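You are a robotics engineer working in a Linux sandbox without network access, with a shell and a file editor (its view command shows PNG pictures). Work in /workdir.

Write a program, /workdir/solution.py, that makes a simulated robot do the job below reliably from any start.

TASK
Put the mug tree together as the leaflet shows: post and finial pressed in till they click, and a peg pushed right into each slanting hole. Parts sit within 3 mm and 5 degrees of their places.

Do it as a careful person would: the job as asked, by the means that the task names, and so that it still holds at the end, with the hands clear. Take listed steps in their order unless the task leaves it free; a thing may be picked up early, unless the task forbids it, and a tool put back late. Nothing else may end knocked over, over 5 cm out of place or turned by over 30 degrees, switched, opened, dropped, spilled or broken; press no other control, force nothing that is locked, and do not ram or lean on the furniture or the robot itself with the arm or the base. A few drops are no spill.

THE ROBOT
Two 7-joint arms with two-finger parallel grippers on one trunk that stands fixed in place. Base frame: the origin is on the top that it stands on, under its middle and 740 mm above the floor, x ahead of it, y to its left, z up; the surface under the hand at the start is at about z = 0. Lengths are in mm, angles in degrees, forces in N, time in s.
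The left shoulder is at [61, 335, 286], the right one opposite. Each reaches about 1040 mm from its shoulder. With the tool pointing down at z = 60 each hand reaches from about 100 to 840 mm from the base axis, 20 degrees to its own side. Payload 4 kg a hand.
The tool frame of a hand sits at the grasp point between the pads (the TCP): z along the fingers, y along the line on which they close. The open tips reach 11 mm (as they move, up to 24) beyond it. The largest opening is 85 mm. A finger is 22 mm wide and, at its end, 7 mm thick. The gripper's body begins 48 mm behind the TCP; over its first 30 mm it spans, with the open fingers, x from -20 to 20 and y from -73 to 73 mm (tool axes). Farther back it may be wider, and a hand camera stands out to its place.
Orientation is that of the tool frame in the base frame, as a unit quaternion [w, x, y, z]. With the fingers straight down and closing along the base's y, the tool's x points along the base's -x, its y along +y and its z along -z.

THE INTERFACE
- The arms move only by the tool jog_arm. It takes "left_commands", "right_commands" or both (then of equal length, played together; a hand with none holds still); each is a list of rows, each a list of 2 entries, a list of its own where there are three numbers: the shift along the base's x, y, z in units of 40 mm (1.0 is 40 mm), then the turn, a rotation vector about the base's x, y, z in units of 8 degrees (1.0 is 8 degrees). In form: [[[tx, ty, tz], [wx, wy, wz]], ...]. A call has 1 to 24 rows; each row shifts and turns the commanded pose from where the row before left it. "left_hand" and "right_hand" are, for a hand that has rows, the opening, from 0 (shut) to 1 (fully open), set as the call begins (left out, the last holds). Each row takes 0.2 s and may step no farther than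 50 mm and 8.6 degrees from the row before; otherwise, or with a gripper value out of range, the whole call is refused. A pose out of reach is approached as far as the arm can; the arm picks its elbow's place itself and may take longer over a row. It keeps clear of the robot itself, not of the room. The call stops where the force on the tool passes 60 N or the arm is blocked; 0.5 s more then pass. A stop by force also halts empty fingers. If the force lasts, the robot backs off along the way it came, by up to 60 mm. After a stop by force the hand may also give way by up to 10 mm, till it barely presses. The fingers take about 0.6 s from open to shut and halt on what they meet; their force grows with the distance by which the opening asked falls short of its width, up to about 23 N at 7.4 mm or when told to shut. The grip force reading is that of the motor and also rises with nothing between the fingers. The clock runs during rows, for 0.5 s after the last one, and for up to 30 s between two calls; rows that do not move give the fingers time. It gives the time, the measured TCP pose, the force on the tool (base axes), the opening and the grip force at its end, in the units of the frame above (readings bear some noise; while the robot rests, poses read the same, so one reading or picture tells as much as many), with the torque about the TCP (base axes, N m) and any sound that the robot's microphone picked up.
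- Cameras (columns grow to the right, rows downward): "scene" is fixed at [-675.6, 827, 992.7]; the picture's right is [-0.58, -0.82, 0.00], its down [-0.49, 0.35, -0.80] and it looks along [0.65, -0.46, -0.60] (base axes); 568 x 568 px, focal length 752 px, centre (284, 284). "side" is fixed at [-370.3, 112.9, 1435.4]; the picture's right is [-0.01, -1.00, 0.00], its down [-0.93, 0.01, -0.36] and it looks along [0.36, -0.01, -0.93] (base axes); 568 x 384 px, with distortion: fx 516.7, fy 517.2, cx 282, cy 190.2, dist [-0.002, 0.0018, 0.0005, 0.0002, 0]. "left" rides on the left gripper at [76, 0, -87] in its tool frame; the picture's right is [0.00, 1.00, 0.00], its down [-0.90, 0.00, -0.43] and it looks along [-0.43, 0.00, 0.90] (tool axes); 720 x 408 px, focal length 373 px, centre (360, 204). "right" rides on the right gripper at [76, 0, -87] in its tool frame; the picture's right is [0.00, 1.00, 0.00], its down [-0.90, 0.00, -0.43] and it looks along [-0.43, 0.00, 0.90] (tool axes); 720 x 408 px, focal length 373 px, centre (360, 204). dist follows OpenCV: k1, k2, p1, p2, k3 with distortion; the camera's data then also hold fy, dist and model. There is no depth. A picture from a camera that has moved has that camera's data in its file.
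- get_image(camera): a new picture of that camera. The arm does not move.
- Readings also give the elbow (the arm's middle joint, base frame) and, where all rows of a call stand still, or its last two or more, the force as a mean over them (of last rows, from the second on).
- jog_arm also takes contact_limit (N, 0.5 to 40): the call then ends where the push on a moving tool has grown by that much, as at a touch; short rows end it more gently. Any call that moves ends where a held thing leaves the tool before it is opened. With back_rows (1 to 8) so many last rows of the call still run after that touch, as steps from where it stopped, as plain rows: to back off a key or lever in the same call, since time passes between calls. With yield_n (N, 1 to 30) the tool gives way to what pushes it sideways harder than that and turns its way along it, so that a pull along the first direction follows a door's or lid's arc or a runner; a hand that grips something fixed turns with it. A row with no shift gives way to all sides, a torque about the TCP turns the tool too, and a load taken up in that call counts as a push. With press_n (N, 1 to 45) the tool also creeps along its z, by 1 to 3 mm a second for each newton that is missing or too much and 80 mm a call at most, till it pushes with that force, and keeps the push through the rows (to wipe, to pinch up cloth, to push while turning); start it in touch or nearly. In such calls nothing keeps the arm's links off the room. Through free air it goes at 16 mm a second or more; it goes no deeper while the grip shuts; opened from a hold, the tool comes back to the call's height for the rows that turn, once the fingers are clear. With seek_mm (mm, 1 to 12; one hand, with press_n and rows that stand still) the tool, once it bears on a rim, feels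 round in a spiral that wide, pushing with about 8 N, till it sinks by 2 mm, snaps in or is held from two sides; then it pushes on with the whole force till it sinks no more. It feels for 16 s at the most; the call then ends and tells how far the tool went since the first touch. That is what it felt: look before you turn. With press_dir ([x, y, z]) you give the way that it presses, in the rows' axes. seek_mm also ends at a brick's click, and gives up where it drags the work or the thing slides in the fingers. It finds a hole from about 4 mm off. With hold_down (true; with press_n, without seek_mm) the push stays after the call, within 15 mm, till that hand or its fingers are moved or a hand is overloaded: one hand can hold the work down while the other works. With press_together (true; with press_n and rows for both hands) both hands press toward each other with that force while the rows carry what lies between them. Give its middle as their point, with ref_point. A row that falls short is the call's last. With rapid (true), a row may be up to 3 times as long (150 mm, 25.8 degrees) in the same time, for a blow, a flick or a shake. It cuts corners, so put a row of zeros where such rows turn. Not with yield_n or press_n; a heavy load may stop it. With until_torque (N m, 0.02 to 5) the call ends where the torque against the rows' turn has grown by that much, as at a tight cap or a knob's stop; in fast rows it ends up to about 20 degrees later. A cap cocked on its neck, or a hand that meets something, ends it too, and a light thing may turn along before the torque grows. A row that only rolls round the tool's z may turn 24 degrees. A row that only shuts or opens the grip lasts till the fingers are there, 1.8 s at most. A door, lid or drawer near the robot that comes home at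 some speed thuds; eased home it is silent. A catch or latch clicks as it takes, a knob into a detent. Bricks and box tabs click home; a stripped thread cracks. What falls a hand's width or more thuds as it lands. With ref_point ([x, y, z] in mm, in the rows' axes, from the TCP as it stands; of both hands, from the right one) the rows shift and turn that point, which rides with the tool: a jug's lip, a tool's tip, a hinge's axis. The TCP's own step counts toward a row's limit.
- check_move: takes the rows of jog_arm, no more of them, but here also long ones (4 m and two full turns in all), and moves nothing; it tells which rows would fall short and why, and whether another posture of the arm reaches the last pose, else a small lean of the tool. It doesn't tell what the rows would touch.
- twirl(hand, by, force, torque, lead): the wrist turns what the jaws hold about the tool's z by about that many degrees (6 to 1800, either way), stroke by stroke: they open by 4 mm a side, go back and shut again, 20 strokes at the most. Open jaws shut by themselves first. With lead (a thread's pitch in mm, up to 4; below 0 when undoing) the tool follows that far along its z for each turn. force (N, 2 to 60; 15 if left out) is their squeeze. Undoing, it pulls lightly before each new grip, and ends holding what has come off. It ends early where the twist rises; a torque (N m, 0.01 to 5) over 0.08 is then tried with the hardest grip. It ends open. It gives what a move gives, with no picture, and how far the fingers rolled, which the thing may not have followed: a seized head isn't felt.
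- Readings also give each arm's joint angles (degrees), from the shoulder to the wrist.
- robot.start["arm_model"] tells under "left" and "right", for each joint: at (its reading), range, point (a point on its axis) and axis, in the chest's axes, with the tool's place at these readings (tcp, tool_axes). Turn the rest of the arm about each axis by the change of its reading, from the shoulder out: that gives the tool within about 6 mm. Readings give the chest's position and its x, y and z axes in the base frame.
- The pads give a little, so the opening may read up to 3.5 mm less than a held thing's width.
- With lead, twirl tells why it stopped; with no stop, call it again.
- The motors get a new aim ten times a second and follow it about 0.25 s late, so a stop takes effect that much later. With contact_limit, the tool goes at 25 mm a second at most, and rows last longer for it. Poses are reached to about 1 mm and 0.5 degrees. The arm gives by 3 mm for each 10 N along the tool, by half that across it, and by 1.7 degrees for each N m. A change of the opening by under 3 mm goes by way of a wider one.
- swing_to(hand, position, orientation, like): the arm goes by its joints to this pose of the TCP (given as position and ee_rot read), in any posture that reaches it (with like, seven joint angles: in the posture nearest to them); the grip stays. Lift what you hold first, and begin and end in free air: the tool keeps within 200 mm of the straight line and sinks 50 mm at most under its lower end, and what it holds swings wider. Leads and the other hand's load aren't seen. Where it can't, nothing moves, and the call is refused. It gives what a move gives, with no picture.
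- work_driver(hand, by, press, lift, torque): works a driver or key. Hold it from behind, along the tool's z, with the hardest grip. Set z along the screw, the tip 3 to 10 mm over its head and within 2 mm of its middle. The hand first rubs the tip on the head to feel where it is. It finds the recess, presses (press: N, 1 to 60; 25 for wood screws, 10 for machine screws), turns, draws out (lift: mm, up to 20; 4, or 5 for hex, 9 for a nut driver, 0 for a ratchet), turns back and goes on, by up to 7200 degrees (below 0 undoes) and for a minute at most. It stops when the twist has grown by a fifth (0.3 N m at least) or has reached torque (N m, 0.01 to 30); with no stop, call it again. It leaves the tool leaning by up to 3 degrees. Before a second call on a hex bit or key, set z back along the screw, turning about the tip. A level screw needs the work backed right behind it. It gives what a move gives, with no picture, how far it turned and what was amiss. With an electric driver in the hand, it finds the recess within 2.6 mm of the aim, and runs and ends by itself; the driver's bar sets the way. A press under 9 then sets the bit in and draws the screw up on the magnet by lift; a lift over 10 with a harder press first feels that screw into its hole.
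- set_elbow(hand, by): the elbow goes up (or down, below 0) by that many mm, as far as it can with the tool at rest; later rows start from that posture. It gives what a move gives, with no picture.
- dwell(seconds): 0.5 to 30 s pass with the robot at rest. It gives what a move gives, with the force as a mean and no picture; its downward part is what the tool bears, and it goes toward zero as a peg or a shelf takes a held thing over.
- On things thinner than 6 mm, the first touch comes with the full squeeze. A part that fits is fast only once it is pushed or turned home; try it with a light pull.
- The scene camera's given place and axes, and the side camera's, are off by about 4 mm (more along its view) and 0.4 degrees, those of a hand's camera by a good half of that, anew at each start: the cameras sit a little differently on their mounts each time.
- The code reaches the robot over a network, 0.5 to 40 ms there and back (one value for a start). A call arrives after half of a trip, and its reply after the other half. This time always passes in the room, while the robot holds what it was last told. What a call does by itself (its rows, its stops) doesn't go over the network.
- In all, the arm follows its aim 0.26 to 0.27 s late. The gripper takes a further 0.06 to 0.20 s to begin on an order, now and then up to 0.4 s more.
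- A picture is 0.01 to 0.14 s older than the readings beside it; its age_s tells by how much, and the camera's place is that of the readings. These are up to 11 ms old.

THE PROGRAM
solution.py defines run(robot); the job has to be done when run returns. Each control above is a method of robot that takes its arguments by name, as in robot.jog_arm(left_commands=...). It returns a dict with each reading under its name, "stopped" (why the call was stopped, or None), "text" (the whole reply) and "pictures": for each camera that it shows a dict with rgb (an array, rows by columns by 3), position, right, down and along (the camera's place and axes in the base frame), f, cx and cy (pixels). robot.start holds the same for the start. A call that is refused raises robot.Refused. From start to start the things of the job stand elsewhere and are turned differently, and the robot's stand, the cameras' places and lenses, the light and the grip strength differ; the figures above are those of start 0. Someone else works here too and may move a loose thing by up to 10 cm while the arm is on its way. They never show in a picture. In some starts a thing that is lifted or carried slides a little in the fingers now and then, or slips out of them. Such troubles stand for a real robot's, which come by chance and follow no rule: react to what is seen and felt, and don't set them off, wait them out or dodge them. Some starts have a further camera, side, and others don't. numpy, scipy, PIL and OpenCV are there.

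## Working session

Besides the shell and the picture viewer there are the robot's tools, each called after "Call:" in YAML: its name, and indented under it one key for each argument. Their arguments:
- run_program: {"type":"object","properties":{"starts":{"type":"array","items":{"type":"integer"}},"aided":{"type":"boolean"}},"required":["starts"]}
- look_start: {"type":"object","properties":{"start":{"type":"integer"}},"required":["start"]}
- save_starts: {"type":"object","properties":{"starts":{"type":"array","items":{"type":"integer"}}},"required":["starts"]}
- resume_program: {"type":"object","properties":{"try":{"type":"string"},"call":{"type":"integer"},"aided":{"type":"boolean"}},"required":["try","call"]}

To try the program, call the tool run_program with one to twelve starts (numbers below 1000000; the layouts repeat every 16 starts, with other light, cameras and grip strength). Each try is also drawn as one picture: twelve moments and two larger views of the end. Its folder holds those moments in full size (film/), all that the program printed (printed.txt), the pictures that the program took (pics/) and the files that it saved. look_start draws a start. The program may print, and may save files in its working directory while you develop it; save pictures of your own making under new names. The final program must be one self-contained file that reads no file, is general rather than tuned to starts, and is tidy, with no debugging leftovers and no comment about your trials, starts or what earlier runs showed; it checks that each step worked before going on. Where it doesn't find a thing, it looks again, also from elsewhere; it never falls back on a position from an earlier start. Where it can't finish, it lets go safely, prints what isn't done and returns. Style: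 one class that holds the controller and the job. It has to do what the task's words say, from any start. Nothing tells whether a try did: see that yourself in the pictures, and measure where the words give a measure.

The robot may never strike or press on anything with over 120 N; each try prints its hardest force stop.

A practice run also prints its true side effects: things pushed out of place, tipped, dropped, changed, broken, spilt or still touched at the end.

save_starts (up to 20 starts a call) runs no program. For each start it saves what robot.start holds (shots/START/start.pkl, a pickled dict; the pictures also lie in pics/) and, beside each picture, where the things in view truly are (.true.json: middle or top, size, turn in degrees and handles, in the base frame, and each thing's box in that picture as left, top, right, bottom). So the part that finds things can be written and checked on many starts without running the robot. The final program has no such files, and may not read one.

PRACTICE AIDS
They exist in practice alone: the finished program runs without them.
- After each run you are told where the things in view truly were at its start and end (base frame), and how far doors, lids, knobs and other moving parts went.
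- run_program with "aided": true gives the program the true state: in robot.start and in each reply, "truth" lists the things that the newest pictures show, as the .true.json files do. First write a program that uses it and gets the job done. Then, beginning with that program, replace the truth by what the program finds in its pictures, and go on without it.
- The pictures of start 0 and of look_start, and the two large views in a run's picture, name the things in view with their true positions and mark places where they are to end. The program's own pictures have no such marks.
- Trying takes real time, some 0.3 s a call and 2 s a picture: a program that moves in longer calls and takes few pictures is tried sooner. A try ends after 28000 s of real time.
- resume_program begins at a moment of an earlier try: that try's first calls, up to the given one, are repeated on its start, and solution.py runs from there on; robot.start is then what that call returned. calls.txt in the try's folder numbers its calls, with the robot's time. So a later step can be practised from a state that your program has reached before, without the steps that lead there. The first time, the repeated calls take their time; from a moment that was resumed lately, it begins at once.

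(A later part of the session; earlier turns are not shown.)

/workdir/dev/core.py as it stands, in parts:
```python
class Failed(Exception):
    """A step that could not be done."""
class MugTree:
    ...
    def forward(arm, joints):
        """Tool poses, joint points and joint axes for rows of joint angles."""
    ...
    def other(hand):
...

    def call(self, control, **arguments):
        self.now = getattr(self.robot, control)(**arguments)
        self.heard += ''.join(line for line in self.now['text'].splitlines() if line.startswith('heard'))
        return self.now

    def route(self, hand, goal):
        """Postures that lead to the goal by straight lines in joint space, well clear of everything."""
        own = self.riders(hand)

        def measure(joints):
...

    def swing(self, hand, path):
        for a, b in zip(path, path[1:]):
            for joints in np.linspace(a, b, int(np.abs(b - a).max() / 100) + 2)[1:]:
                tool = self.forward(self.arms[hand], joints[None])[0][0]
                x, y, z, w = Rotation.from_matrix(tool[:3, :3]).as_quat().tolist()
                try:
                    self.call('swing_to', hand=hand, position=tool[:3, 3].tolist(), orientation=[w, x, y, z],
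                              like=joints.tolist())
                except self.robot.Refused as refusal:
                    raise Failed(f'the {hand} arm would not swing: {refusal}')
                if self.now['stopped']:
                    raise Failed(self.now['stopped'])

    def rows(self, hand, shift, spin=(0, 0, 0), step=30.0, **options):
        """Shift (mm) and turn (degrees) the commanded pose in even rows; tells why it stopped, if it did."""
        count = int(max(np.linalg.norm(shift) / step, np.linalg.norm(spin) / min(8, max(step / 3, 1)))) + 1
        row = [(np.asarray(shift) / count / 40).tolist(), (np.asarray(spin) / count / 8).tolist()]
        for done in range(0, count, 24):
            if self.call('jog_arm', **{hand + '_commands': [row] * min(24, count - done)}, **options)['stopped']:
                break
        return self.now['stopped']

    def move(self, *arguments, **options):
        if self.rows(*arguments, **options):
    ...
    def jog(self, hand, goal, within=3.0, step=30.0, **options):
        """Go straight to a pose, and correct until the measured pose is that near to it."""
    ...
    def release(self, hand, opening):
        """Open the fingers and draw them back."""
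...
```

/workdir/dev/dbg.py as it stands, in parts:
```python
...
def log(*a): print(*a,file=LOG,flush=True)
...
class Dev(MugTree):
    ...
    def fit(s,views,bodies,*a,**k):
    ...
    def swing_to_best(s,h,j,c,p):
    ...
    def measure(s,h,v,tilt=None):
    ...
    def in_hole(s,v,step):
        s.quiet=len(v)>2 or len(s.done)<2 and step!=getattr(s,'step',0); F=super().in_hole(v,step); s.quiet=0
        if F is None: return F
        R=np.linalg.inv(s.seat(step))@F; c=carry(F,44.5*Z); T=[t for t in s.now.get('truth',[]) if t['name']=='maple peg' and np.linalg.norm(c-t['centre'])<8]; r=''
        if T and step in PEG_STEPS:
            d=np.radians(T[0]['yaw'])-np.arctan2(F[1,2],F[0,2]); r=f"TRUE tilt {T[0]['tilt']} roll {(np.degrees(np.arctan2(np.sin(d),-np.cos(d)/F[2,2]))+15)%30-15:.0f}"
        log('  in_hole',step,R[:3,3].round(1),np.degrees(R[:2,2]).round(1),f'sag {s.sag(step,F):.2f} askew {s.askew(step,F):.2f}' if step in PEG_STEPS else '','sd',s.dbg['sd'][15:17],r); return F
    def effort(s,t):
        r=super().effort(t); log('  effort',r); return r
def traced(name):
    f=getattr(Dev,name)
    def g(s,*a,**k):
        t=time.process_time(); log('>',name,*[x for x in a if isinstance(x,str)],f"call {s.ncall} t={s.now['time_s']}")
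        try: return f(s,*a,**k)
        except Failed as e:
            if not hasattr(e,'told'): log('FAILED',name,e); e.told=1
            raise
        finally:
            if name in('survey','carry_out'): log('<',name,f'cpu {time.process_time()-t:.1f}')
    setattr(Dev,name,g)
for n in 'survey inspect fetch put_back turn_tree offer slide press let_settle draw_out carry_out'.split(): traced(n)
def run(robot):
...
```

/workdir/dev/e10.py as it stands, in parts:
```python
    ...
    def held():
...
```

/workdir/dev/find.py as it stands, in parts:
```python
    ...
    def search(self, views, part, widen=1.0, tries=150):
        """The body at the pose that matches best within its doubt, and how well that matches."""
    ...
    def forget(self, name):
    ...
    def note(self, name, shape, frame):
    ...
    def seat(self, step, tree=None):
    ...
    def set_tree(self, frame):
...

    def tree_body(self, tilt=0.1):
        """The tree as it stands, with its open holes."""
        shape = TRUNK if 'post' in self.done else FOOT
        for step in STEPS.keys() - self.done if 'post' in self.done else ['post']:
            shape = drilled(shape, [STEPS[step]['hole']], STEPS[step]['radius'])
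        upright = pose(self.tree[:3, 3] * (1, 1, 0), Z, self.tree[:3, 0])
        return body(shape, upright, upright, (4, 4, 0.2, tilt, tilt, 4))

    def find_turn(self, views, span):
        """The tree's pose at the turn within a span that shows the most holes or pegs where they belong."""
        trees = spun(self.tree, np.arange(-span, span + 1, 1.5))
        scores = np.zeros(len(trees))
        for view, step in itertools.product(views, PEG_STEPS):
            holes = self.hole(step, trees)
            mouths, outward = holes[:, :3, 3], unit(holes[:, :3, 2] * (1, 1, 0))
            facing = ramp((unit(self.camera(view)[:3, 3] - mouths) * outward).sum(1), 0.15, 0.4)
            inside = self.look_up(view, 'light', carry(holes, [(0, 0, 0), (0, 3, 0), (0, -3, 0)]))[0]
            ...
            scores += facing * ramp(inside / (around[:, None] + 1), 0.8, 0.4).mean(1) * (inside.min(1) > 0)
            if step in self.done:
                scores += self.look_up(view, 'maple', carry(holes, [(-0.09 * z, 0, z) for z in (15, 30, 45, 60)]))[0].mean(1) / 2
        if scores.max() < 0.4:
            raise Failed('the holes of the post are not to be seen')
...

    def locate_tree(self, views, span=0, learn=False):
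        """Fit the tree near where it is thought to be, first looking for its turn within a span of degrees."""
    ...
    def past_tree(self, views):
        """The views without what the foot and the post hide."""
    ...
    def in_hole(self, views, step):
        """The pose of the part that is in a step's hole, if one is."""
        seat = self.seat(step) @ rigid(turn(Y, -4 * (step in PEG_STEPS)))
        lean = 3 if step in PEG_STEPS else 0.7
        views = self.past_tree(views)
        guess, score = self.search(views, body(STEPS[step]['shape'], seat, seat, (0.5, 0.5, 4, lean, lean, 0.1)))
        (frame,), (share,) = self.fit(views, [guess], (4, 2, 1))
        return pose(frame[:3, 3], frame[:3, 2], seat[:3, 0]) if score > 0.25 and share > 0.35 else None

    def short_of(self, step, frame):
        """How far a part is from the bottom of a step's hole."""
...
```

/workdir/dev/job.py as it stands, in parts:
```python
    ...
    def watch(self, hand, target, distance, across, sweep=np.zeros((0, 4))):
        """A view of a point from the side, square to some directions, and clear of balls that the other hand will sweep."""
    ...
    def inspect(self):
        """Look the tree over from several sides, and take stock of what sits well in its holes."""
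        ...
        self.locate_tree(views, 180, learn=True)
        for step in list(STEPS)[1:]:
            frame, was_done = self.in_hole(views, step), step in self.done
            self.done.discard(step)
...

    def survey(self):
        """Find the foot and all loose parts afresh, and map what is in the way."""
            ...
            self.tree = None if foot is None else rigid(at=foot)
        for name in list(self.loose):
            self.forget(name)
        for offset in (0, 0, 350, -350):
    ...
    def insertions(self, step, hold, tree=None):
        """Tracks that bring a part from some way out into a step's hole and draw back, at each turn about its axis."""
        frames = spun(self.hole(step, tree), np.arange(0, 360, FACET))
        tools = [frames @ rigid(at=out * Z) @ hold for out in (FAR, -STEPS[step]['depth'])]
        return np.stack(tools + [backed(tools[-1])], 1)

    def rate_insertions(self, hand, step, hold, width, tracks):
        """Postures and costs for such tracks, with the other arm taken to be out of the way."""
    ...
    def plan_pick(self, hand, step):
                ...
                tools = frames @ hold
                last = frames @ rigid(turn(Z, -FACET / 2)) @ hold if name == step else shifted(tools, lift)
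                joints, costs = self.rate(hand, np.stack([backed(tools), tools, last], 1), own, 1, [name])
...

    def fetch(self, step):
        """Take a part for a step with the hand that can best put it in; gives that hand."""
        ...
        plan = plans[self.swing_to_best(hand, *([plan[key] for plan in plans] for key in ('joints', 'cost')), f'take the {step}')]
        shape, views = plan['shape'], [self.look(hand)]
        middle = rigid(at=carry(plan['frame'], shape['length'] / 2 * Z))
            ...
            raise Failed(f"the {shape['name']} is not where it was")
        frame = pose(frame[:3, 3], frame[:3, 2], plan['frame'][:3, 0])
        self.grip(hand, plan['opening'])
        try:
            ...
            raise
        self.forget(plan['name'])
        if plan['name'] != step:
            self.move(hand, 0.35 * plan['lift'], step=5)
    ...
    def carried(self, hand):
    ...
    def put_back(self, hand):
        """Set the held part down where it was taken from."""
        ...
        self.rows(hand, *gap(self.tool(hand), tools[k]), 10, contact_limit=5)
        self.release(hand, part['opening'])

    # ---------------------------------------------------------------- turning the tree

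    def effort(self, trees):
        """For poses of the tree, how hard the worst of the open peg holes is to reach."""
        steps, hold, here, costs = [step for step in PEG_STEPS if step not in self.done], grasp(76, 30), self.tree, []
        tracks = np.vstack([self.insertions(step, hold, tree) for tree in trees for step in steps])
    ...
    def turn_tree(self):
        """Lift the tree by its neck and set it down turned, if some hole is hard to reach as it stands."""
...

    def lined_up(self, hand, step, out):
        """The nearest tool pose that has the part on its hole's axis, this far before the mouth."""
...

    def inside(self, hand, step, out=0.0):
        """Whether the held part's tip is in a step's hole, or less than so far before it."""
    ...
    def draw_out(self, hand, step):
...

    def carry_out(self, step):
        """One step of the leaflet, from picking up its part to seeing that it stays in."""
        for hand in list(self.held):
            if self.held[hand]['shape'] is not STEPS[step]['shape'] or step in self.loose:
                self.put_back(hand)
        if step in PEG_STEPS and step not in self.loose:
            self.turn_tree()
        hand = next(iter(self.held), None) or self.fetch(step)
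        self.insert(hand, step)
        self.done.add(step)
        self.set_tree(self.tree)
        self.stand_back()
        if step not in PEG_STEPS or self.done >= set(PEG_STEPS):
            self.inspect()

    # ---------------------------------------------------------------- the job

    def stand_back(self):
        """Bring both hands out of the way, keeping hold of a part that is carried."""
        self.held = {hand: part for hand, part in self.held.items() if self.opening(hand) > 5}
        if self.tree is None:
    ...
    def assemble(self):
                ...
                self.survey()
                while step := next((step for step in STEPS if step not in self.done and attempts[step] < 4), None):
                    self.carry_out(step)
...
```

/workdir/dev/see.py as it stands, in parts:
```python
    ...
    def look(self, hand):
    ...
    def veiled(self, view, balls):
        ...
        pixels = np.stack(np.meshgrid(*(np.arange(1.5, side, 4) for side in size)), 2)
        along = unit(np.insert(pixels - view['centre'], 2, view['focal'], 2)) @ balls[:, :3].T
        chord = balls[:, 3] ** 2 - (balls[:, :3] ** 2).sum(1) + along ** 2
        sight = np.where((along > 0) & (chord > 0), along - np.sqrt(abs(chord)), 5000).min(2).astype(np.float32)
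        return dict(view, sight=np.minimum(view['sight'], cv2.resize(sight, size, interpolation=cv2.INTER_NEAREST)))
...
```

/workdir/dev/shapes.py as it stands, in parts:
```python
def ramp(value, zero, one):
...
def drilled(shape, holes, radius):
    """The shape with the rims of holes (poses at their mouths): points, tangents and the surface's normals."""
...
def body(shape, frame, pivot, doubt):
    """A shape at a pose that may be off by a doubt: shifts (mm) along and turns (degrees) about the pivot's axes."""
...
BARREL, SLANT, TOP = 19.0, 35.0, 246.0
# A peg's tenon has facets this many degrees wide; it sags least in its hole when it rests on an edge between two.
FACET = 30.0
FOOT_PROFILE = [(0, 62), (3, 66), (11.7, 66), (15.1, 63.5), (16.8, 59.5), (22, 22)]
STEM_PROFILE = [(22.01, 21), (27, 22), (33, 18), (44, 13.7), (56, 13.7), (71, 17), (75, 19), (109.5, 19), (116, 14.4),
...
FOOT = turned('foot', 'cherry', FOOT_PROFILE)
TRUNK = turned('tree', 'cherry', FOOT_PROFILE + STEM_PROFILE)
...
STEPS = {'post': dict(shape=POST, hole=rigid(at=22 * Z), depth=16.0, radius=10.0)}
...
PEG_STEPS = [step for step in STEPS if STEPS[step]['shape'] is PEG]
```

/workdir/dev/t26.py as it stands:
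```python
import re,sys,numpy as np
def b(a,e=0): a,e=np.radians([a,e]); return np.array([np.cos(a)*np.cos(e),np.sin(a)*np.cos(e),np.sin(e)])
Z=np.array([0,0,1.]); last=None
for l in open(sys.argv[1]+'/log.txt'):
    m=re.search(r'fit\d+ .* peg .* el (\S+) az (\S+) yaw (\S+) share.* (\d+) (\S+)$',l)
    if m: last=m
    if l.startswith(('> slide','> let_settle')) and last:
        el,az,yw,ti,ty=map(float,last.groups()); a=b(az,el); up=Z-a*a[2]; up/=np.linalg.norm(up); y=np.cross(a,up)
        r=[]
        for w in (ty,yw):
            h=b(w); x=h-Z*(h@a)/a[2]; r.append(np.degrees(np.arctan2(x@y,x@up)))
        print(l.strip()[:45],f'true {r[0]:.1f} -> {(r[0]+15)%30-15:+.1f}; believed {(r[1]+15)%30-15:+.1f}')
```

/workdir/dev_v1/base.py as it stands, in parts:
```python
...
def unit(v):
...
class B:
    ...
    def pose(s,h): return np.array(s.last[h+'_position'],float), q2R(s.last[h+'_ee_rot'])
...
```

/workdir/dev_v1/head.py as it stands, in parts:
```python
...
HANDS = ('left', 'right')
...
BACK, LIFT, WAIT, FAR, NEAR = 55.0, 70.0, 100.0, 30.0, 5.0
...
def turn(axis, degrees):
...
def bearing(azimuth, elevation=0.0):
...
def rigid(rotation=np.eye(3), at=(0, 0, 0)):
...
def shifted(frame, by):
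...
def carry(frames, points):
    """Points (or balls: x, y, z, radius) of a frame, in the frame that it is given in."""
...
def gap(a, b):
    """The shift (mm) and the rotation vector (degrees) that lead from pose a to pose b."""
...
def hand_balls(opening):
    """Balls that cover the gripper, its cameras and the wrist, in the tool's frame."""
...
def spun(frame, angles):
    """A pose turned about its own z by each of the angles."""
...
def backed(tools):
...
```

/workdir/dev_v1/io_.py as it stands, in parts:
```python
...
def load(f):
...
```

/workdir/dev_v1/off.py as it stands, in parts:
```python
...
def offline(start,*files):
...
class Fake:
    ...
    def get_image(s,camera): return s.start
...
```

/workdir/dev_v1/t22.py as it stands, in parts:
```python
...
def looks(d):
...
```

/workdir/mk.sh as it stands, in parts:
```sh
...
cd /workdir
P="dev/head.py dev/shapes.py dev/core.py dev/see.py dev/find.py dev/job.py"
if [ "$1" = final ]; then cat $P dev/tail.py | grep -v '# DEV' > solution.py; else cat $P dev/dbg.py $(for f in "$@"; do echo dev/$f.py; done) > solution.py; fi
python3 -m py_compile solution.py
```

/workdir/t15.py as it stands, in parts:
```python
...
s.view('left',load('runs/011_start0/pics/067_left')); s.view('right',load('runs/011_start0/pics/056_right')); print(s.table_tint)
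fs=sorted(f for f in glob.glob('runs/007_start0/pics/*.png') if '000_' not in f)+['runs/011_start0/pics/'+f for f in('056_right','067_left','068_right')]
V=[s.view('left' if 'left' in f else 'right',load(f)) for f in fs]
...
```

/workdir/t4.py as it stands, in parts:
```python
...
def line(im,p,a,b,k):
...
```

View /workdir/v/m.png

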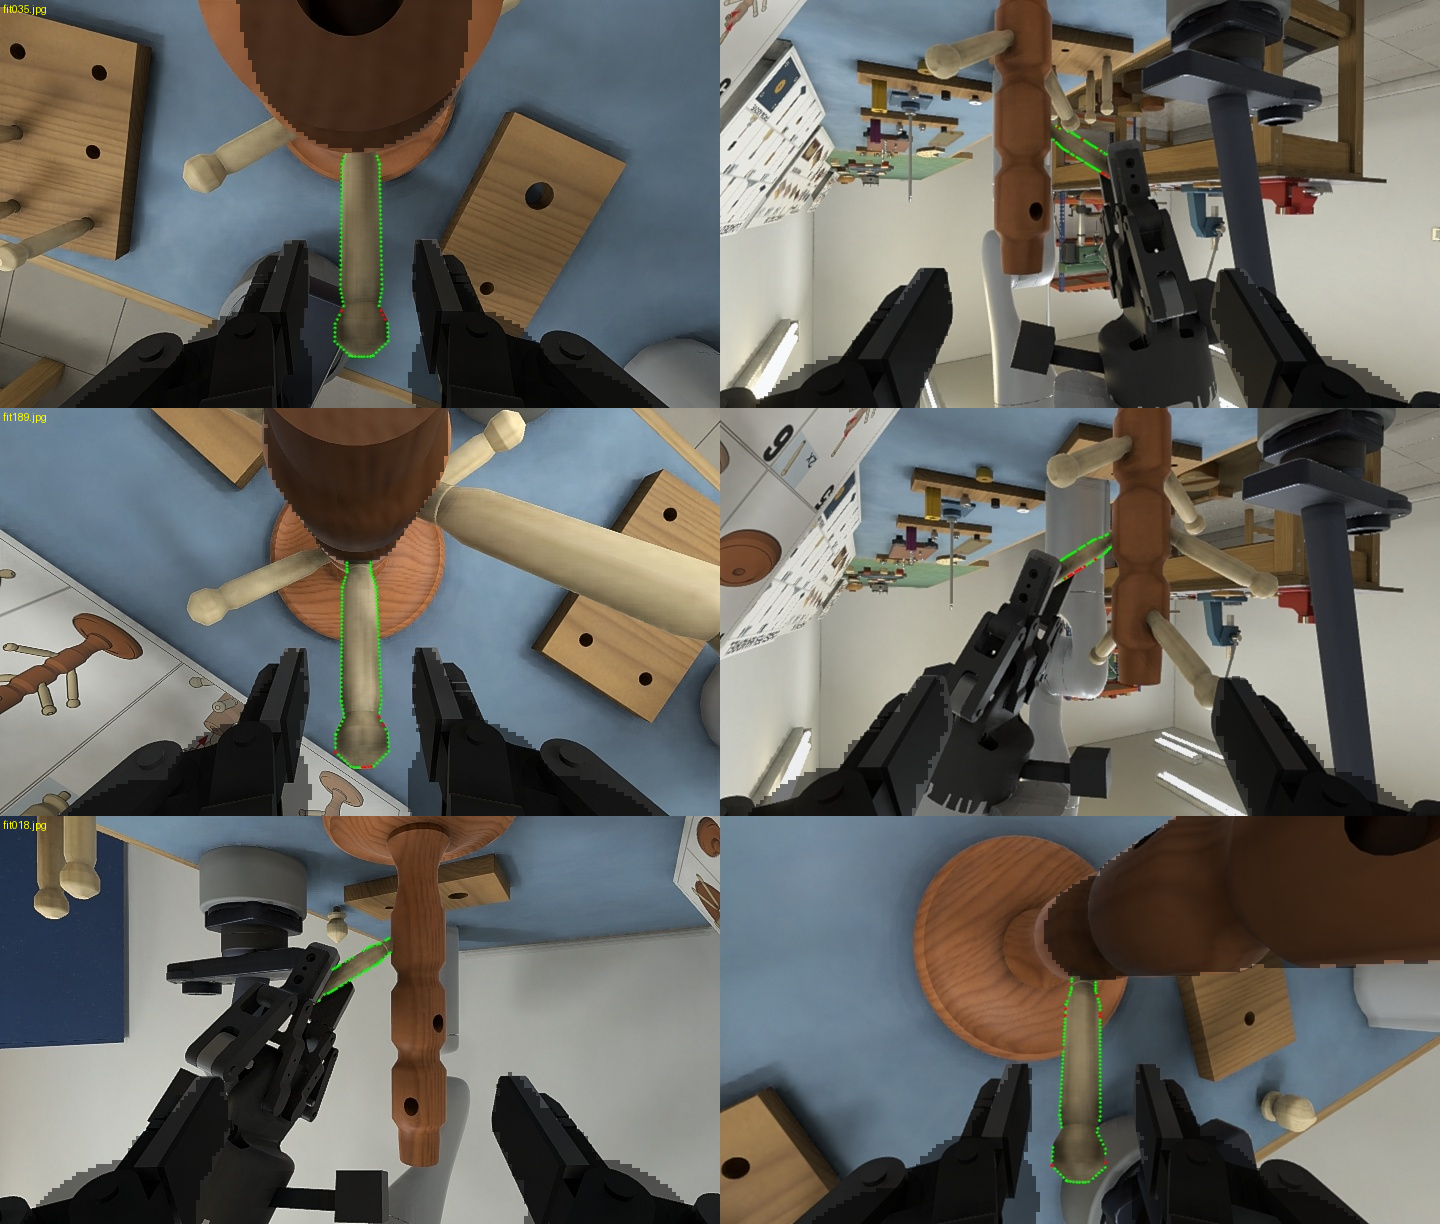

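```bash
cd /workdir && ls runs/026_start0/pics | sed -n 60,70p; cat dev/io_.py; cat > dev/rp.py <<'EOF'
"""replay of views from a run"""
from off import *
from t22 import looks
import gzip
class Replay:
    def __init__(s,run,start=0):
        s.run=run; s.L={L['n']:L for L in looks(run)}; s.g,s.s=offline(start,'core','see','find','job')
        s.files=sorted(f for f in glob.glob(run+'/pics/*.png') if not os.path.basename(f).startswith('000'))
    def at(r,n):
        s,g,L=r.s,r.g,r.L[n]; s.now=L['now']; s.__dict__.update(pickle.loads(pickle.dumps(L['state'])))
        s.held={h:dict(shape=g[a.upper()],grasp=G,width=16,opening=36) for h,(a,G) in L['held'].items()}
        if s.tree is not None: s.set_tree(s.tree)
        return s
    def pic(r,n):
        k=sorted(r.L).index(n); return load(r.files[k])
    def view(r,n):
        keep=r.s.now; r.s.now=r.L[n]['now']; v=r.s.view(r.L[n]['hand'],r.pic(n)); r.s.now=keep; v['n']=n; return v
EOF
cat > dev/t27.py <<'EOF'
from rp import *
import cProfile,pstats
r=Replay('/workdir/runs/026_start0'); s=r.at(146); print(len(r.files),len(r.L))
P=[r.pic(n) for n in (145,146)]
print(np.array(P[0]['position']),r.L[145]['given'][:3,3])
def f():
    t=time.process_time(); V=[s.view(h,p) for h,p in zip(('left','right'),P)]; print('views',time.process_time()-t)
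    t=time.process_time(); s.measure('right',V,1.0); print('measure',time.process_time()-t)
f(); pr=cProfile.Profile(); pr.runcall(f); pstats.Stats(pr).sort_stats('cumtime').print_stats(16)
EOF
cd dev && python3 t27.py | cut -c1-150
```

```text
1036_right.png
1039_left.json
1039_left.png
1040_right.json
1040_right.png
1043_left.json
1043_left.png
1044_right.json
1044_right.png
1047_left.json
1047_left.png
import json, numpy as np, cv2
from PIL import Image
def load(f):
    f=f.replace('.png','')
    p=json.load(open(f+'.json')); p={k:(np.array(v,float) if isinstance(v,list) else v) for k,v in p.items()}
    p['rgb']=np.array(Image.open(f+'.png').convert('RGB')); return p
def proj(p,X):
    d=np.asarray(X,float)-p['position']; z=d@p['along']
    return np.stack([p['cx']+p['f']*(d@p['right'])/z,p['cy']+p.get('fy',p['f'])*(d@p['down'])/z],-1)
def ray(p,uv):
    uv=np.asarray(uv,float); d=p['along']+((uv[...,0:1]-p['cx'])/p['f'])*p['right']+((uv[...,1:2]-p['cy'])/p.get('fy',p['f']))*p['down']
    return d/np.linalg.norm(d,axis=-1,keepdims=True)
def onz(p,uv,z):
    d=ray(p,uv); return p['position']+d*((z-p['position'][2])/d[...,2:3])
def rect(p,O,U,V,ur,vr,k=4):
    u=np.arange(ur[0],ur[1],1/k); v=np.arange(vr[0],vr[1],1/k)
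    X=np.asarray(O,float)+u[None,:,None]*np.asarray(U)+v[:,None,None]*np.asarray(V)
    uv=proj(p,X).astype(np.float32)-0.5
    return cv2.remap(p['rgb'],uv[...,0],uv[...,1],cv2.INTER_CUBIC)
487 487
[ 42.8 -66.6 284.8] [273.1 265.3 148.2]
views 0.45657727400000003Traceback (most recent call last):
  File "/workdir/dev/t27.py", line 9, in <module>
    f(); pr=cProfile.Profile(); pr.runcall(f); pstats.Stats(pr).sort_stats('cumtime').print_stats(16)
    ~^^
  File "/workdir/dev/t27.py", line 8, in f
    t=time.process_time(); s.measure('right',V,1.0); print('measure',time.process_time()-t)
                           ~~~~~~~~~^^^^^^^^^^^^^^^
  File "src", line 1053, in measure
Failed: the peg is not to be seen in the hand
```

```bash
cd /workdir/dev && python3 - <<'EOF'
s=open('rp.py').read()
s=s.replace("if not os.path.basename(f).startswith('000'))","if not os.path.basename(f).startswith('000')); s.files.sort(key=lambda f:int(os.path.basename(f).split('_')[0]))")
open('rp.py','w').write(s)
EOF
python3 t27.py | cut -c1-150
```

```text
487 487
[273.1 265.3 148.2] [273.1 265.3 148.2]
views 0.40367194500000014
measure 0.21922530799999995
views 0.29041912300000017
measure 0.3136783470000002
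         21885 function calls in 0.601 seconds

   Ordered by: cumulative time
   List reduced from 243 to 16 due to restriction <16>

   ncalls  tottime  percall  cumtime  percall filename:lineno(function)
        1    0.000    0.000    0.601    0.601 /workdir/dev/t27.py:6(f)
        1    0.000    0.000    0.312    0.312 src:1043(measure)
        2    0.031    0.016    0.289    0.144 src:537(view)
        4    0.213    0.053    0.264    0.066 src:565(veiled)
        1    0.005    0.005    0.201    0.201 src:635(fit)
       16    0.002    0.000    0.193    0.012 src:622(misses)
       16    0.015    0.001    0.182    0.011 src:594(edges)
       16    0.088    0.006    0.125    0.008 src:162(outline)
        1    0.000    0.000    0.084    0.084 src:856(past_tree)
      393    0.084    0.000    0.084    0.000 {method 'reduce' of 'numpy.ufunc' objects}
        3    0.000    0.000    0.035    0.012 {method 'max' of 'numpy.ndarray' objects}
       50    0.025    0.000    0.025    0.000 {built-in method builtins.abs}
       86    0.000    0.000    0.022    0.000 {method 'sum' of 'numpy.ndarray' objects}
      120    0.002    0.000    0.020    0.000 src:582(sample)
```

```bash
cd /workdir && grep -n "FAILED offer" -B8 runs/026_start0/log.txt | cut -c1-220 | head -20; sed -n 405,412p runs/026_start0/calls.txt; grep -c "dq" runs/026_start0/log.txt; grep "dq" runs/026_start0/log.txt | cut -c1-250 | head; awk '{print $4}' runs/026_start0/calls.txt | sort | uniq -c
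```

```text
468-    401 jog_a l t=594.5 [-37.2, 215.8, 114.6] F [0.6, -0.3, -0.2] o 36.4 q [1, -42, -138, 124, -4, 63, 37]  
469-    402 jog_a l contact_limit=8.00 t=597.2 [1.3, 220.9, 76.8] F [0.2, 0.7, -0.6] o 36.4 q [-2, -47, -139, 132, -6, 50, 40]  
470-    403 jog_a l left_hand=0.00 t=598.3 [1.3, 220.9, 76.9] F [-0.5, -0.3, 1.1] o 14.9 q [-2, -47, -139, 132, -6, 50, 40]  
471-    404 jog_a l t=599.9 [1.3, 220.8, 100.9] F [-0.1, -0.4, 0.4] o 14.9 q [0, -43, -136, 131, -4, 54, 40]  
472-    405 jog_a l t=601.2 [1.3, 221.5, 147.6] F [0.0, -0.1, -0.7] o 14.9 q [3, -35, -133, 130, 1, 63, 37]  
473-  fit63 [407] peg [  2.3 221.8  70.7] el 88.7 az 32.1 yaw -170.8 share 0.79/119 d [-1.76  0.22  2.04  0.25  1.46 -0.22] err [0.1 1.4 0.2] 1 -81.0
474-> offer left upper peg 2 call 407 t=602.2
475-  best left put in the upper peg 2 [0.84 0.86 0.93] 6 12
476:FAILED offer the left arm would not swing: it found no way there; nothing moved
405 601.2 s jog_arm
406 602.2 s dwell
407 602.2 s get_image
408 605.8 s swing_to
409 611.4 s swing_to
410 617.0 s swing_to
411 618.0 s dwell
412 618.1 s get_image
10
    40 swing r t=89.7 [488.6, 135.4, 645.9] F [0.3, 0.1, -0.1] o 85.2 q [-93, -11, -113, 82, 103, -43, -16] dq [ 5.71 -1.8   8.52 -0.34 -2.57 -2.71  0.17] 
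    450 swing r t=722.6 [157.7, -181.6, 500.8] F [1.1, 0.6, 0.5] o 84.8 q [11, -45, -83, 124, 49, 85, -106] dq [  2.15  10.52  -8.65  -0.11   4.94  10.07 -10.22] 
    604 swing r t=974.5 [183.7, -38.1, 413.6] F [-0.3, -0.1, 0.3] o 84.7 q [69, -4, -8, 92, 10, 87, -85] dq [-8.66  0.32 -7.85 -0.29 -0.63 -0.12  0.71] 
    615 swing l t=1003.3 [48.1, 91.4, 263.1] F [0.4, -0.2, 0.2] o 84.9 q [146, 9, -8, 134, 44, 78, 30] dq [-7.03  0.51 -8.02 -0.3   0.45  1.12 -1.33] 
    921 swing l t=1501.3 [327.3, 196.3, 409.4] F [-0.3, 0.6, 0.9] o 36.5 q [7, 1, -20, 87, 0, 96, 79] dq [-13.82   0.41 -14.2   -0.34   0.35  -0.13  -0.17] 
    1129 swing r t=1808.3 [456.6, 103.5, 829.2] F [-0.1, 0.4, -0.1] o 36.3 q [27, -2, -13, 72, -39, 21, 76] dq [-8.8   0.29 -8.33 -0.36 -0.71  0.34  0.5 ] 
    1130 swing r t=1812.9 [363.6, 38.6, 1014.8] F [-0.5, 0.5, -0.9] o 36.3 q [64, 4, -20, 54, -76, -57, 59] dq [-7.7   0.67 -9.27 -0.53  1.29 -1.02  0.2 ] 
    1205 swing l t=1911.0 [234.3, 75.1, 401.6] F [-0.3, 0.2, 0.2] o 85.5 q [36, -1, -11, 91, -7, 90, 41] dq [-8.65  0.18 -8.48 -0.32  0.02  0.03  0.04] 
    1238 swing l t=1978.9 [158.2, 133.3, 296.2] F [-0.1, 0.0, -0.1] o 85.5 q [102, -1, -3, 121, 28, 82, 22] dq [17.95 -0.5  17.8   0.48  0.03  0.07  0.07] 
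    1456 swing l t=2275.6 [67.1, 183.8, 239.3] F [-1.0, -0.3, 0.1] o 85.0 q [12, -2, -59, 125, -7, 76, 9] dq [ 8.59  0.26  8.08  0.07  0.03 -0.02 -0.8 ] 
    332 dwell
    487 get_image
    456 jog_arm
    375 swing_to
```

```bash
cd /workdir && cp -r dev dev_v2 && python3 - <<'EOF'
import re
def sub(f,a,b,n=1):
    s=open('dev/'+f).read(); assert s.count(a)>=1,(f,a); open('dev/'+f,'w').write(s.replace(a,b) if n==0 else s.replace(a,b,n))
def method(f,name,new):
    s=open('dev/'+f).read(); m=re.search(r'    def '+name+r'\(.*?(?=\n\n    (def|#|@)|\n*\Z)',s,re.S); assert m,name
    open('dev/'+f,'w').write(s[:m.start()]+new.strip('\n')+s[m.end():] if new else s[:m.start()]+s[m.end()+2:])
open('dev/edit.py','w').write('''import re
def sub(f,a,b,n=1):
    f='/workdir/dev/'+f; s=open(f).read(); assert s.count(a)>=1,(f,a); open(f,'w').write(s.replace(a,b) if n==0 else s.replace(a,b,n))
def method(f,name,new):
    f='/workdir/dev/'+f; s=open(f).read(); m=re.search(r'    def '+name+r'\\(.*?(?=\\n\\n    (def|#|@)|\\n*\\Z)',s,re.S); assert m,name
    open(f,'w').write(s[:m.start()]+new.strip('\\n')+s[m.end():] if new else s[:m.start()]+s[m.end()+2:])
''')
sub('shapes.py','''# A peg's tenon has facets this many degrees wide; it sags least in its hole when it rests on an edge between two.
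FACET = 30.0
''','''# A peg hangs loosely in its hole, by the least angle on an edge between two facets of its tenon and by the most on a
# facet. While the tree is touched, the pegs in it creep from edge to facet.
FACET, LEAST_SAG, MOST_SAG = 30.0, 3.2, 4.7
''')
# core
method('core.py','call','''
    def call(self, control, **arguments):
        try:
            self.now = getattr(self.robot, control)(**arguments)
        except self.robot.Refused as refusal:
            raise Failed(f'{control} was refused: {refusal}') from None
        self.heard += ''.join(line for line in self.now['text'].splitlines() if line.startswith('heard'))
        return self.now
''')
method('core.py','swing','''
    def swing(self, hand, path):
        """Swing along a path of postures, in shorter swings where the arm refuses; tells whether it arrived."""
        here, ahead = path[0], list(path[1:])
        while ahead:
            span = np.abs(ahead[0] - here).max()
            if span < 100:
                tool = self.forward(self.arms[hand], ahead[0][None])[0][0]
                x, y, z, w = Rotation.from_matrix(tool[:3, :3]).as_quat().tolist()
                try:
                    self.call('swing_to', hand=hand, position=tool[:3, 3].tolist(), orientation=[w, x, y, z],
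                              like=ahead[0].tolist())
                except Failed:
                    if span < 20:
                        return False
                else:
                    if self.now['stopped']:
                        raise Failed(self.now['stopped'])
                    here = ahead.pop(0)
                    continue
            ahead.insert(0, here + (ahead[0] - here) / max(2, span // 100 + 1))
        return True
''')
sub('core.py','''is not None:
                self.swing(hand, path)
                return k''','''is not None and self.swing(hand, path):
                return k''')
# see
sub('see.py','''        along = unit(np.insert(pixels - view['centre'], 2, view['focal'], 2)) @ balls[:, :3].T
''','''        balls = balls[balls[:, 2] > -balls[:, 3]].astype(np.float32)
        along = unit(np.insert(pixels - view['centre'], 2, view['focal'], 2)).astype(np.float32) @ balls[:, :3].T
''')
sub('see.py',"5000).min(2).astype(np.float32)","5000).min(2, initial=5000)")
# find
method('find.py','set_tree','''
    def rest(self, step):
        """The pose in which a step's part comes to rest."""
        return self.seat(step) @ rigid(turn(Y, -(LEAST_SAG + 0.2) * (step in PEG_STEPS)))

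    def filled(self):
        """The steps whose holes have a part in them, whether it sits well or not."""
        return self.done | (self.loose.keys() & STEPS.keys())

    def set_tree(self, frame):
        self.tree = frame
        parts = [carry(self.rest(step), STEPS[step]['shape']['balls']) for step in self.done - {'post'}]
        self.balls['tree'] = np.vstack([carry(frame, (TRUNK if 'post' in self.done else FOOT)['balls']), *parts])
''')
method('find.py','tree_body','''
    def tree_body(self, tilt=0.1):
        """The tree as it stands, with its open holes."""
        shape = TRUNK if 'post' in self.done else FOOT
        for step in set(STEPS if 'post' in self.done else ['post']) - self.filled():
            if not any(self.inside(hand, step) for hand in self.held):
                shape = drilled(shape, [STEPS[step]['hole']], STEPS[step]['radius'])
        upright = pose(self.tree[:3, 3] * (1, 1, 0), Z, self.tree[:3, 0])
        return body(shape, upright, upright, (4, 4, 0.2, tilt, tilt, 3))
''')
sub('find.py','''        trees = spun(self.tree, np.arange(-span, span + 1, 1.5))
        scores = np.zeros(len(trees))
''','''        angles = np.arange(-span, span + 1, 1.5)
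        trees, scores = spun(self.tree, angles), -abs(angles) / 1000
''')
sub('find.py','''            if step in self.done:
                scores +=''','''            if step in self.filled():
                scores +=''')
sub('find.py',"seat = self.seat(step) @ rigid(turn(Y, -4 * (step in PEG_STEPS)))\n        lean = 3 if step in PEG_STEPS else 0.7\n",
 "seat, lean = self.rest(step), 3 if step in PEG_STEPS else 0.7\n")
sub('find.py',"(4, 2, 1))\n        return pose(frame[:3, 3]","(4, 2, 1, 0.7))\n        return pose(frame[:3, 3]")
method('find.py','sag','''
    def aside(self, step, frame):
        """By how many degrees a peg points to the side of its hole's axis."""
        return np.degrees(frame[:3, 2] @ self.hole(step)[:3, 1])
''')
method('find.py','askew','''
    def judge(self, step, frame):
        """Count a step as done if its part, seen at this pose, sits well; else note the part for touching up."""
        good, roll = step in self.done, 0.0
        self.done.discard(step)
        self.forget(step)
        if frame is not None:
            if step in PEG_STEPS:
                sag, aside = SLANT - np.degrees(np.arcsin(frame[2, 2])), self.aside(step, frame)
                good = sag < 3.85 and np.hypot(sag, min(abs(aside), 0.75 * sag)) < 4.35
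                roll = (FACET / 2 - 0.5) * np.sqrt(ramp(sag, LEAST_SAG, MOST_SAG)) * np.sign(aside + 1)
            if good and self.short_of(step, frame) < 1.8:
                self.done.add(step)
            else:
                self.note(step, STEPS[step]['shape'], frame @ rigid(turn(Z, roll)))
        self.set_tree(self.tree)
''')
# job
s=open('dev/job.py').read()
a=s.index("        for step in list(STEPS)[1:]:\n            frame, was_done"); b=s.index("    def survey")
s=s[:a]+'''        frames = {step: self.in_hole(views, step) for step in list(STEPS)[1:]}
        asides = [self.aside(step, frames[step]) for step in PEG_STEPS if frames[step] is not None]
        if len(asides) > 3:
            self.tree = self.tree @ rigid(turn(Z, -np.mean(asides) / np.cos(np.radians(SLANT))))
        for step, frame in frames.items():
            self.judge(step, frame)

'''+s[b:]
open('dev/job.py','w').write(s)
sub('job.py',"for name in list(self.loose):\n            self.forget(name)","for name in self.loose.keys() - PEG_STEPS:\n            self.forget(name)")
sub('job.py',"frames = spun(self.hole(step, tree), np.arange(0, 360, FACET))\n        tools = [frames @ rigid(at=out * Z) @ hold for out in (FAR, -STEPS[step]['depth'])]",
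 "tools = [self.offered(step, np.arange(0, 360, FACET), out, tree) @ hold for out in (FAR, -STEPS[step]['depth'])]")
sub('job.py',"last = frames @ rigid(turn(Z, -FACET / 2)) @ hold if name == step else shifted(tools, lift)",
 "last = self.offered(step, self.roll_for(step, frames), -STEPS[step]['depth']) @ hold if name == step else shifted(tools, lift)")
s=open('dev/job.py').read()
a=s.index("        shape, views = plan['shape'], [self.look(hand)]"); b=s.index("        frame = pose(frame[:3, 3], frame[:3, 2], plan['frame'][:3, 0])")
s=s[:a]+'''        if plan['name'] == step:
            views = self.watch_hole(hand, step, plan['frame'] @ plan['grasp'], plan['opening'])
            self.locate_tree(views)
            frame = self.in_hole(views, step)
        else:
            middle = rigid(at=carry(plan['frame'], plan['shape']['length'] / 2 * Z))
            (frame,), (share,) = self.fit(self.past_tree([self.look(hand)]),
                                          [body(plan['shape'], plan['frame'], middle, (3, 3, 0.7, 0.7, 0.7, 2))])
            frame = frame if share > 0.35 else None
        if frame is None:
            raise Failed(f"the {plan['shape']['name']} is not where it was")
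'''+s[b:]
s=s.replace("        self.forget(plan['name'])\n        if plan['name'] != step:","        self.forget(plan['name'])\n        if plan['name'] != step:")
s=s.replace("""        self.release(hand, part['opening'])

    # ---------------------------------------------------------------- turning""","""        self.release(hand, part['opening'])
        self.note(part['name'], part['shape'], part['frame'])

    # ---------------------------------------------------------------- turning""")
a=s.index("    def lined_up"); b=s.index("    # ---------------------------------------------------------------- the job")
s=s[:a]+'''    def offered(self, step, rolls, out, tree=None):
        """Poses of a part, at its angle of rest and at some rolls, with its tip on its hole's axis before the mouth."""
        lean = np.linalg.inv(self.seat(step)) @ self.rest(step)
        return spun(self.hole(step, tree) @ rigid(at=out * Z) @ lean, rolls)

    def roll_for(self, step, frames):
        """The rolls in a step's hole that are nearest to those of these poses; a peg's has an edge at the bottom."""
        x = frames[:, :3, 0] @ self.hole(step)[:3, :3]
        rolls = np.degrees(np.arctan2(x[:, 1], x[:, 0]))
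        return FACET * np.round(rolls / FACET) if step in PEG_STEPS else rolls

    def lined_up(self, hand, step, out):
        """The nearest tool pose that offers the held part to its hole, this far before the mouth."""
        return self.offered(step, self.roll_for(step, self.carried(hand)[None]), out)[0] @ self.held[hand]['grasp']

    def watch_hole(self, hand, step, home, opening):
        """Set the other camera where it sees from the side how a hand goes to a home pose; gives both cameras' views."""
        own, hole = self.look(hand), self.hole(step)
        across = hole[:3, 2] if step in PEG_STEPS else own['given'][:3, 3] - hole[:3, 3]
        sweep = np.vstack([carry(tool, hand_balls(opening)) for tool in (home, backed(home))])
        return [own, self.watch(self.other(hand), carry(hole, 25 * Z), 190, across, sweep)]

    def both_views(self, at_once=False):
        if not at_once:
            self.call('dwell', seconds=0.5)
        return [self.view(hand, self.robot.get_image(camera=hand)['pictures'][hand]) for hand in HANDS]

    def offer(self, hand, step):
        """Bring the part just before its hole and line it up by sight."""
        part = self.held[hand]
        self.swing_to_best(hand, *self.rate_insertions(hand, step, part['grasp'], part['width'],
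                                                       self.insertions(step, part['grasp'])), f'put in the {step}')
        self.measure(hand, self.watch_hole(hand, step, self.lined_up(hand, step, -STEPS[step]['depth']), part['opening']), 0.1)
        for _ in range(3):
            self.jog(hand, self.lined_up(hand, step, NEAR), 1.5, 10, contact_limit=6)
            self.measure(hand, self.both_views(), 0.1)
            shift, spin = gap(self.tool(hand), self.lined_up(hand, step, NEAR))
            if np.linalg.norm(shift) < 3 and np.linalg.norm(spin) < 2:
                break
        self.jog(hand, self.lined_up(hand, step, NEAR), 0.7, 10)

    def press(self, hand, step):
        """Press the post or the finial down; tells whether it clicked."""
        self.heard = ''
        for depth in (self.short_of(step, self.carried(hand)) + 2.5, 2, 2):
            if self.rows(hand, -depth * Z, step=3, contact_limit=12) or 'snap' in self.heard:
                break
        self.rows(hand, np.clip(self.now[hand + '_force'][2] / 2 - 1, 0, 8) * Z)
        return 'snap' in self.heard

    def slide(self, hand, step):
        """Slide a peg home in one brisk move; tells whether it went in."""
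        depth, was_inside = STEPS[step]['depth'], self.inside(hand, step)
        self.move(hand, *gap(self.tool(hand), self.lined_up(hand, step, -depth - 0.4)), 18 if was_inside else 5)
        if not was_inside:
            self.measure(hand, self.both_views(at_once=True), 1.0)
        tip = carry(np.linalg.inv(self.hole(step)), self.carried(hand)[:3, 3])
        self.set_tree(pose(self.tree[:3, 3] * (1, 1, 0), Z, self.tree[:3, 0]))
        return np.hypot(*tip[:2]) < 2.5 and tip[2] < 4 - depth

    def insert(self, hand, step):
        """Put the held part right into its hole and let go, drawing back and aiming anew where it catches."""
        try:
            for _ in range(4):
                if not self.inside(hand, step):
                    self.offer(hand, step)
                if (self.slide if step in PEG_STEPS else self.press)(hand, step):
                    return self.release(hand, self.held[hand]['opening'])
                self.draw_out(hand, step)
            raise Failed(f'the {step} will not go in')
        except Failed:
            if hand in self.held and self.inside(hand, step, FAR / 2):
                self.draw_out(hand, step)
            raise

'''+s[s.index("    def inside"):b]+s[b:]
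open('dev/job.py','w').write(s)
method('job.py','carry_out','''
    def carry_out(self, step):
        """One step of the leaflet, from picking up its part to seeing how it sits."""
        for hand in list(self.held):
            if self.held[hand]['shape'] is not STEPS[step]['shape'] or step in self.loose:
                self.put_back(hand)
        if step in PEG_STEPS and step not in self.loose:
            self.turn_tree()
        hand = next(iter(self.held), None) or self.fetch(step)
        self.insert(hand, step)
        self.done.add(step)
        self.set_tree(self.tree)
        if step in PEG_STEPS:
            views = self.both_views()
            self.locate_tree(views)
            self.judge(step, self.in_hole(views, step))
        self.stand_back()
        if step not in PEG_STEPS or step not in self.filled() or self.done >= set(PEG_STEPS):
            self.inspect()
''')
sub('job.py',"attempts[step] < 4","attempts[step] < 6")
sub('job.py',"steps, hold, here, costs = [step for step in PEG_STEPS if step not in self.done]","steps, hold, here, costs = [step for step in PEG_STEPS if step not in self.filled()]")
# dbg
s=open('dev/dbg.py').read()
a=s.index("        R=np.linalg.inv(s.seat(step))@F; c="); b=s.index("    def effort")
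s=s[:a]+'''        return F
    def judge(s,step,F):
        super().judge(step,F)
        if F is None: return
        R=np.linalg.inv(s.seat(step))@F; c=carry(F,44.5*Z); T=[t for t in s.now.get('truth',[]) if t['name']=='maple peg' and np.linalg.norm(c-t['centre'])<8]; r=''
        if T and step in PEG_STEPS:
            h=bearing(T[0]['yaw']); x=(h-Z*(h@F[:3,2])/F[2,2])@pose(c,F[:3,2],s.hole(step)[:3,0])[:3,:3]
            r=f"TRUE tilt {T[0]['tilt']} roll {(np.degrees(np.arctan2(x[1],x[0]))+15)%30-15:+.1f} tree {[round((t['yaw']-np.degrees(np.arctan2(s.tree[1,0],s.tree[0,0]))+90)%180-90,1) for t in s.now['truth'] if t['name']=='mug tree post']}".replace('np.float64','')
        log('  judge',step,'OK ' if step in s.done else 'BAD',R[:3,3].round(1),f'sag {-np.degrees(R[0,2]):.2f} aside {np.degrees(R[1,2]):+.2f}',r)
'''+s[b:]
s=s.replace("press let_settle draw_out","press draw_out")
open('dev/dbg.py','w').write(s)
EOF
./mk.sh ck && grep -n "def fetch" -A42 dev/job.py | head -60
```

```text
117:    def fetch(self, step):
118-        """Take a part for a step with the hand that can best put it in; gives that hand."""
119-        plans = [plan for hand in HANDS for plan in self.plan_pick(hand, step)]
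120-        if not plans:
121-            raise Failed(f'no loose part is to be found for the {step}')
122-        first = min(plans, key=lambda plan: plan['cost'])
123-        hand = first['hand']
124-        plans = [plan for plan in plans if plan['hand'] == hand]
125-        self.grip(hand, first['opening'])
126-        plan = plans[self.swing_to_best(hand, *([plan[key] for plan in plans] for key in ('joints', 'cost')), f'take the {step}')]
127-        if plan['name'] == step:
128-            views = self.watch_hole(hand, step, plan['frame'] @ plan['grasp'], plan['opening'])
129-            self.locate_tree(views)
130-            frame = self.in_hole(views, step)
131-        else:
132-            middle = rigid(at=carry(plan['frame'], plan['shape']['length'] / 2 * Z))
133-            (frame,), (share,) = self.fit(self.past_tree([self.look(hand)]),
134-                                          [body(plan['shape'], plan['frame'], middle, (3, 3, 0.7, 0.7, 0.7, 2))])
135-            frame = frame if share > 0.35 else None
136-        if frame is None:
137-            raise Failed(f"the {plan['shape']['name']} is not where it was")
138-        frame = pose(frame[:3, 3], frame[:3, 2], plan['frame'][:3, 0])
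139-        self.grip(hand, plan['opening'])
140-        try:
141-            self.jog(hand, backed(frame @ plan['grasp']))
142-            self.jog(hand, frame @ plan['grasp'], 1.0, 10, contact_limit=8)
143-            self.take(hand, plan, frame)
144-        except Failed:
145-            self.release(hand, plan['opening'])
146-            raise
147-        self.forget(plan['name'])
148-        if plan['name'] != step:
149-            self.move(hand, 0.35 * plan['lift'], step=5)
150-            self.move(hand, 0.65 * plan['lift'], step=15)
151-            self.measure(hand, [self.look(hand)])
152-        return hand
153-
154-    def take(self, hand, part, frame):
155-        """Close the fingers on a part that is at this pose."""
156-        if abs(self.grip(hand, 0) - part['width'] + 1) > 4:
157-            raise Failed(f"the fingers missed the {part['shape']['name']}")
158-        self.held[hand] = dict(part, grasp=np.linalg.inv(frame) @ self.tool(hand))
159-
```

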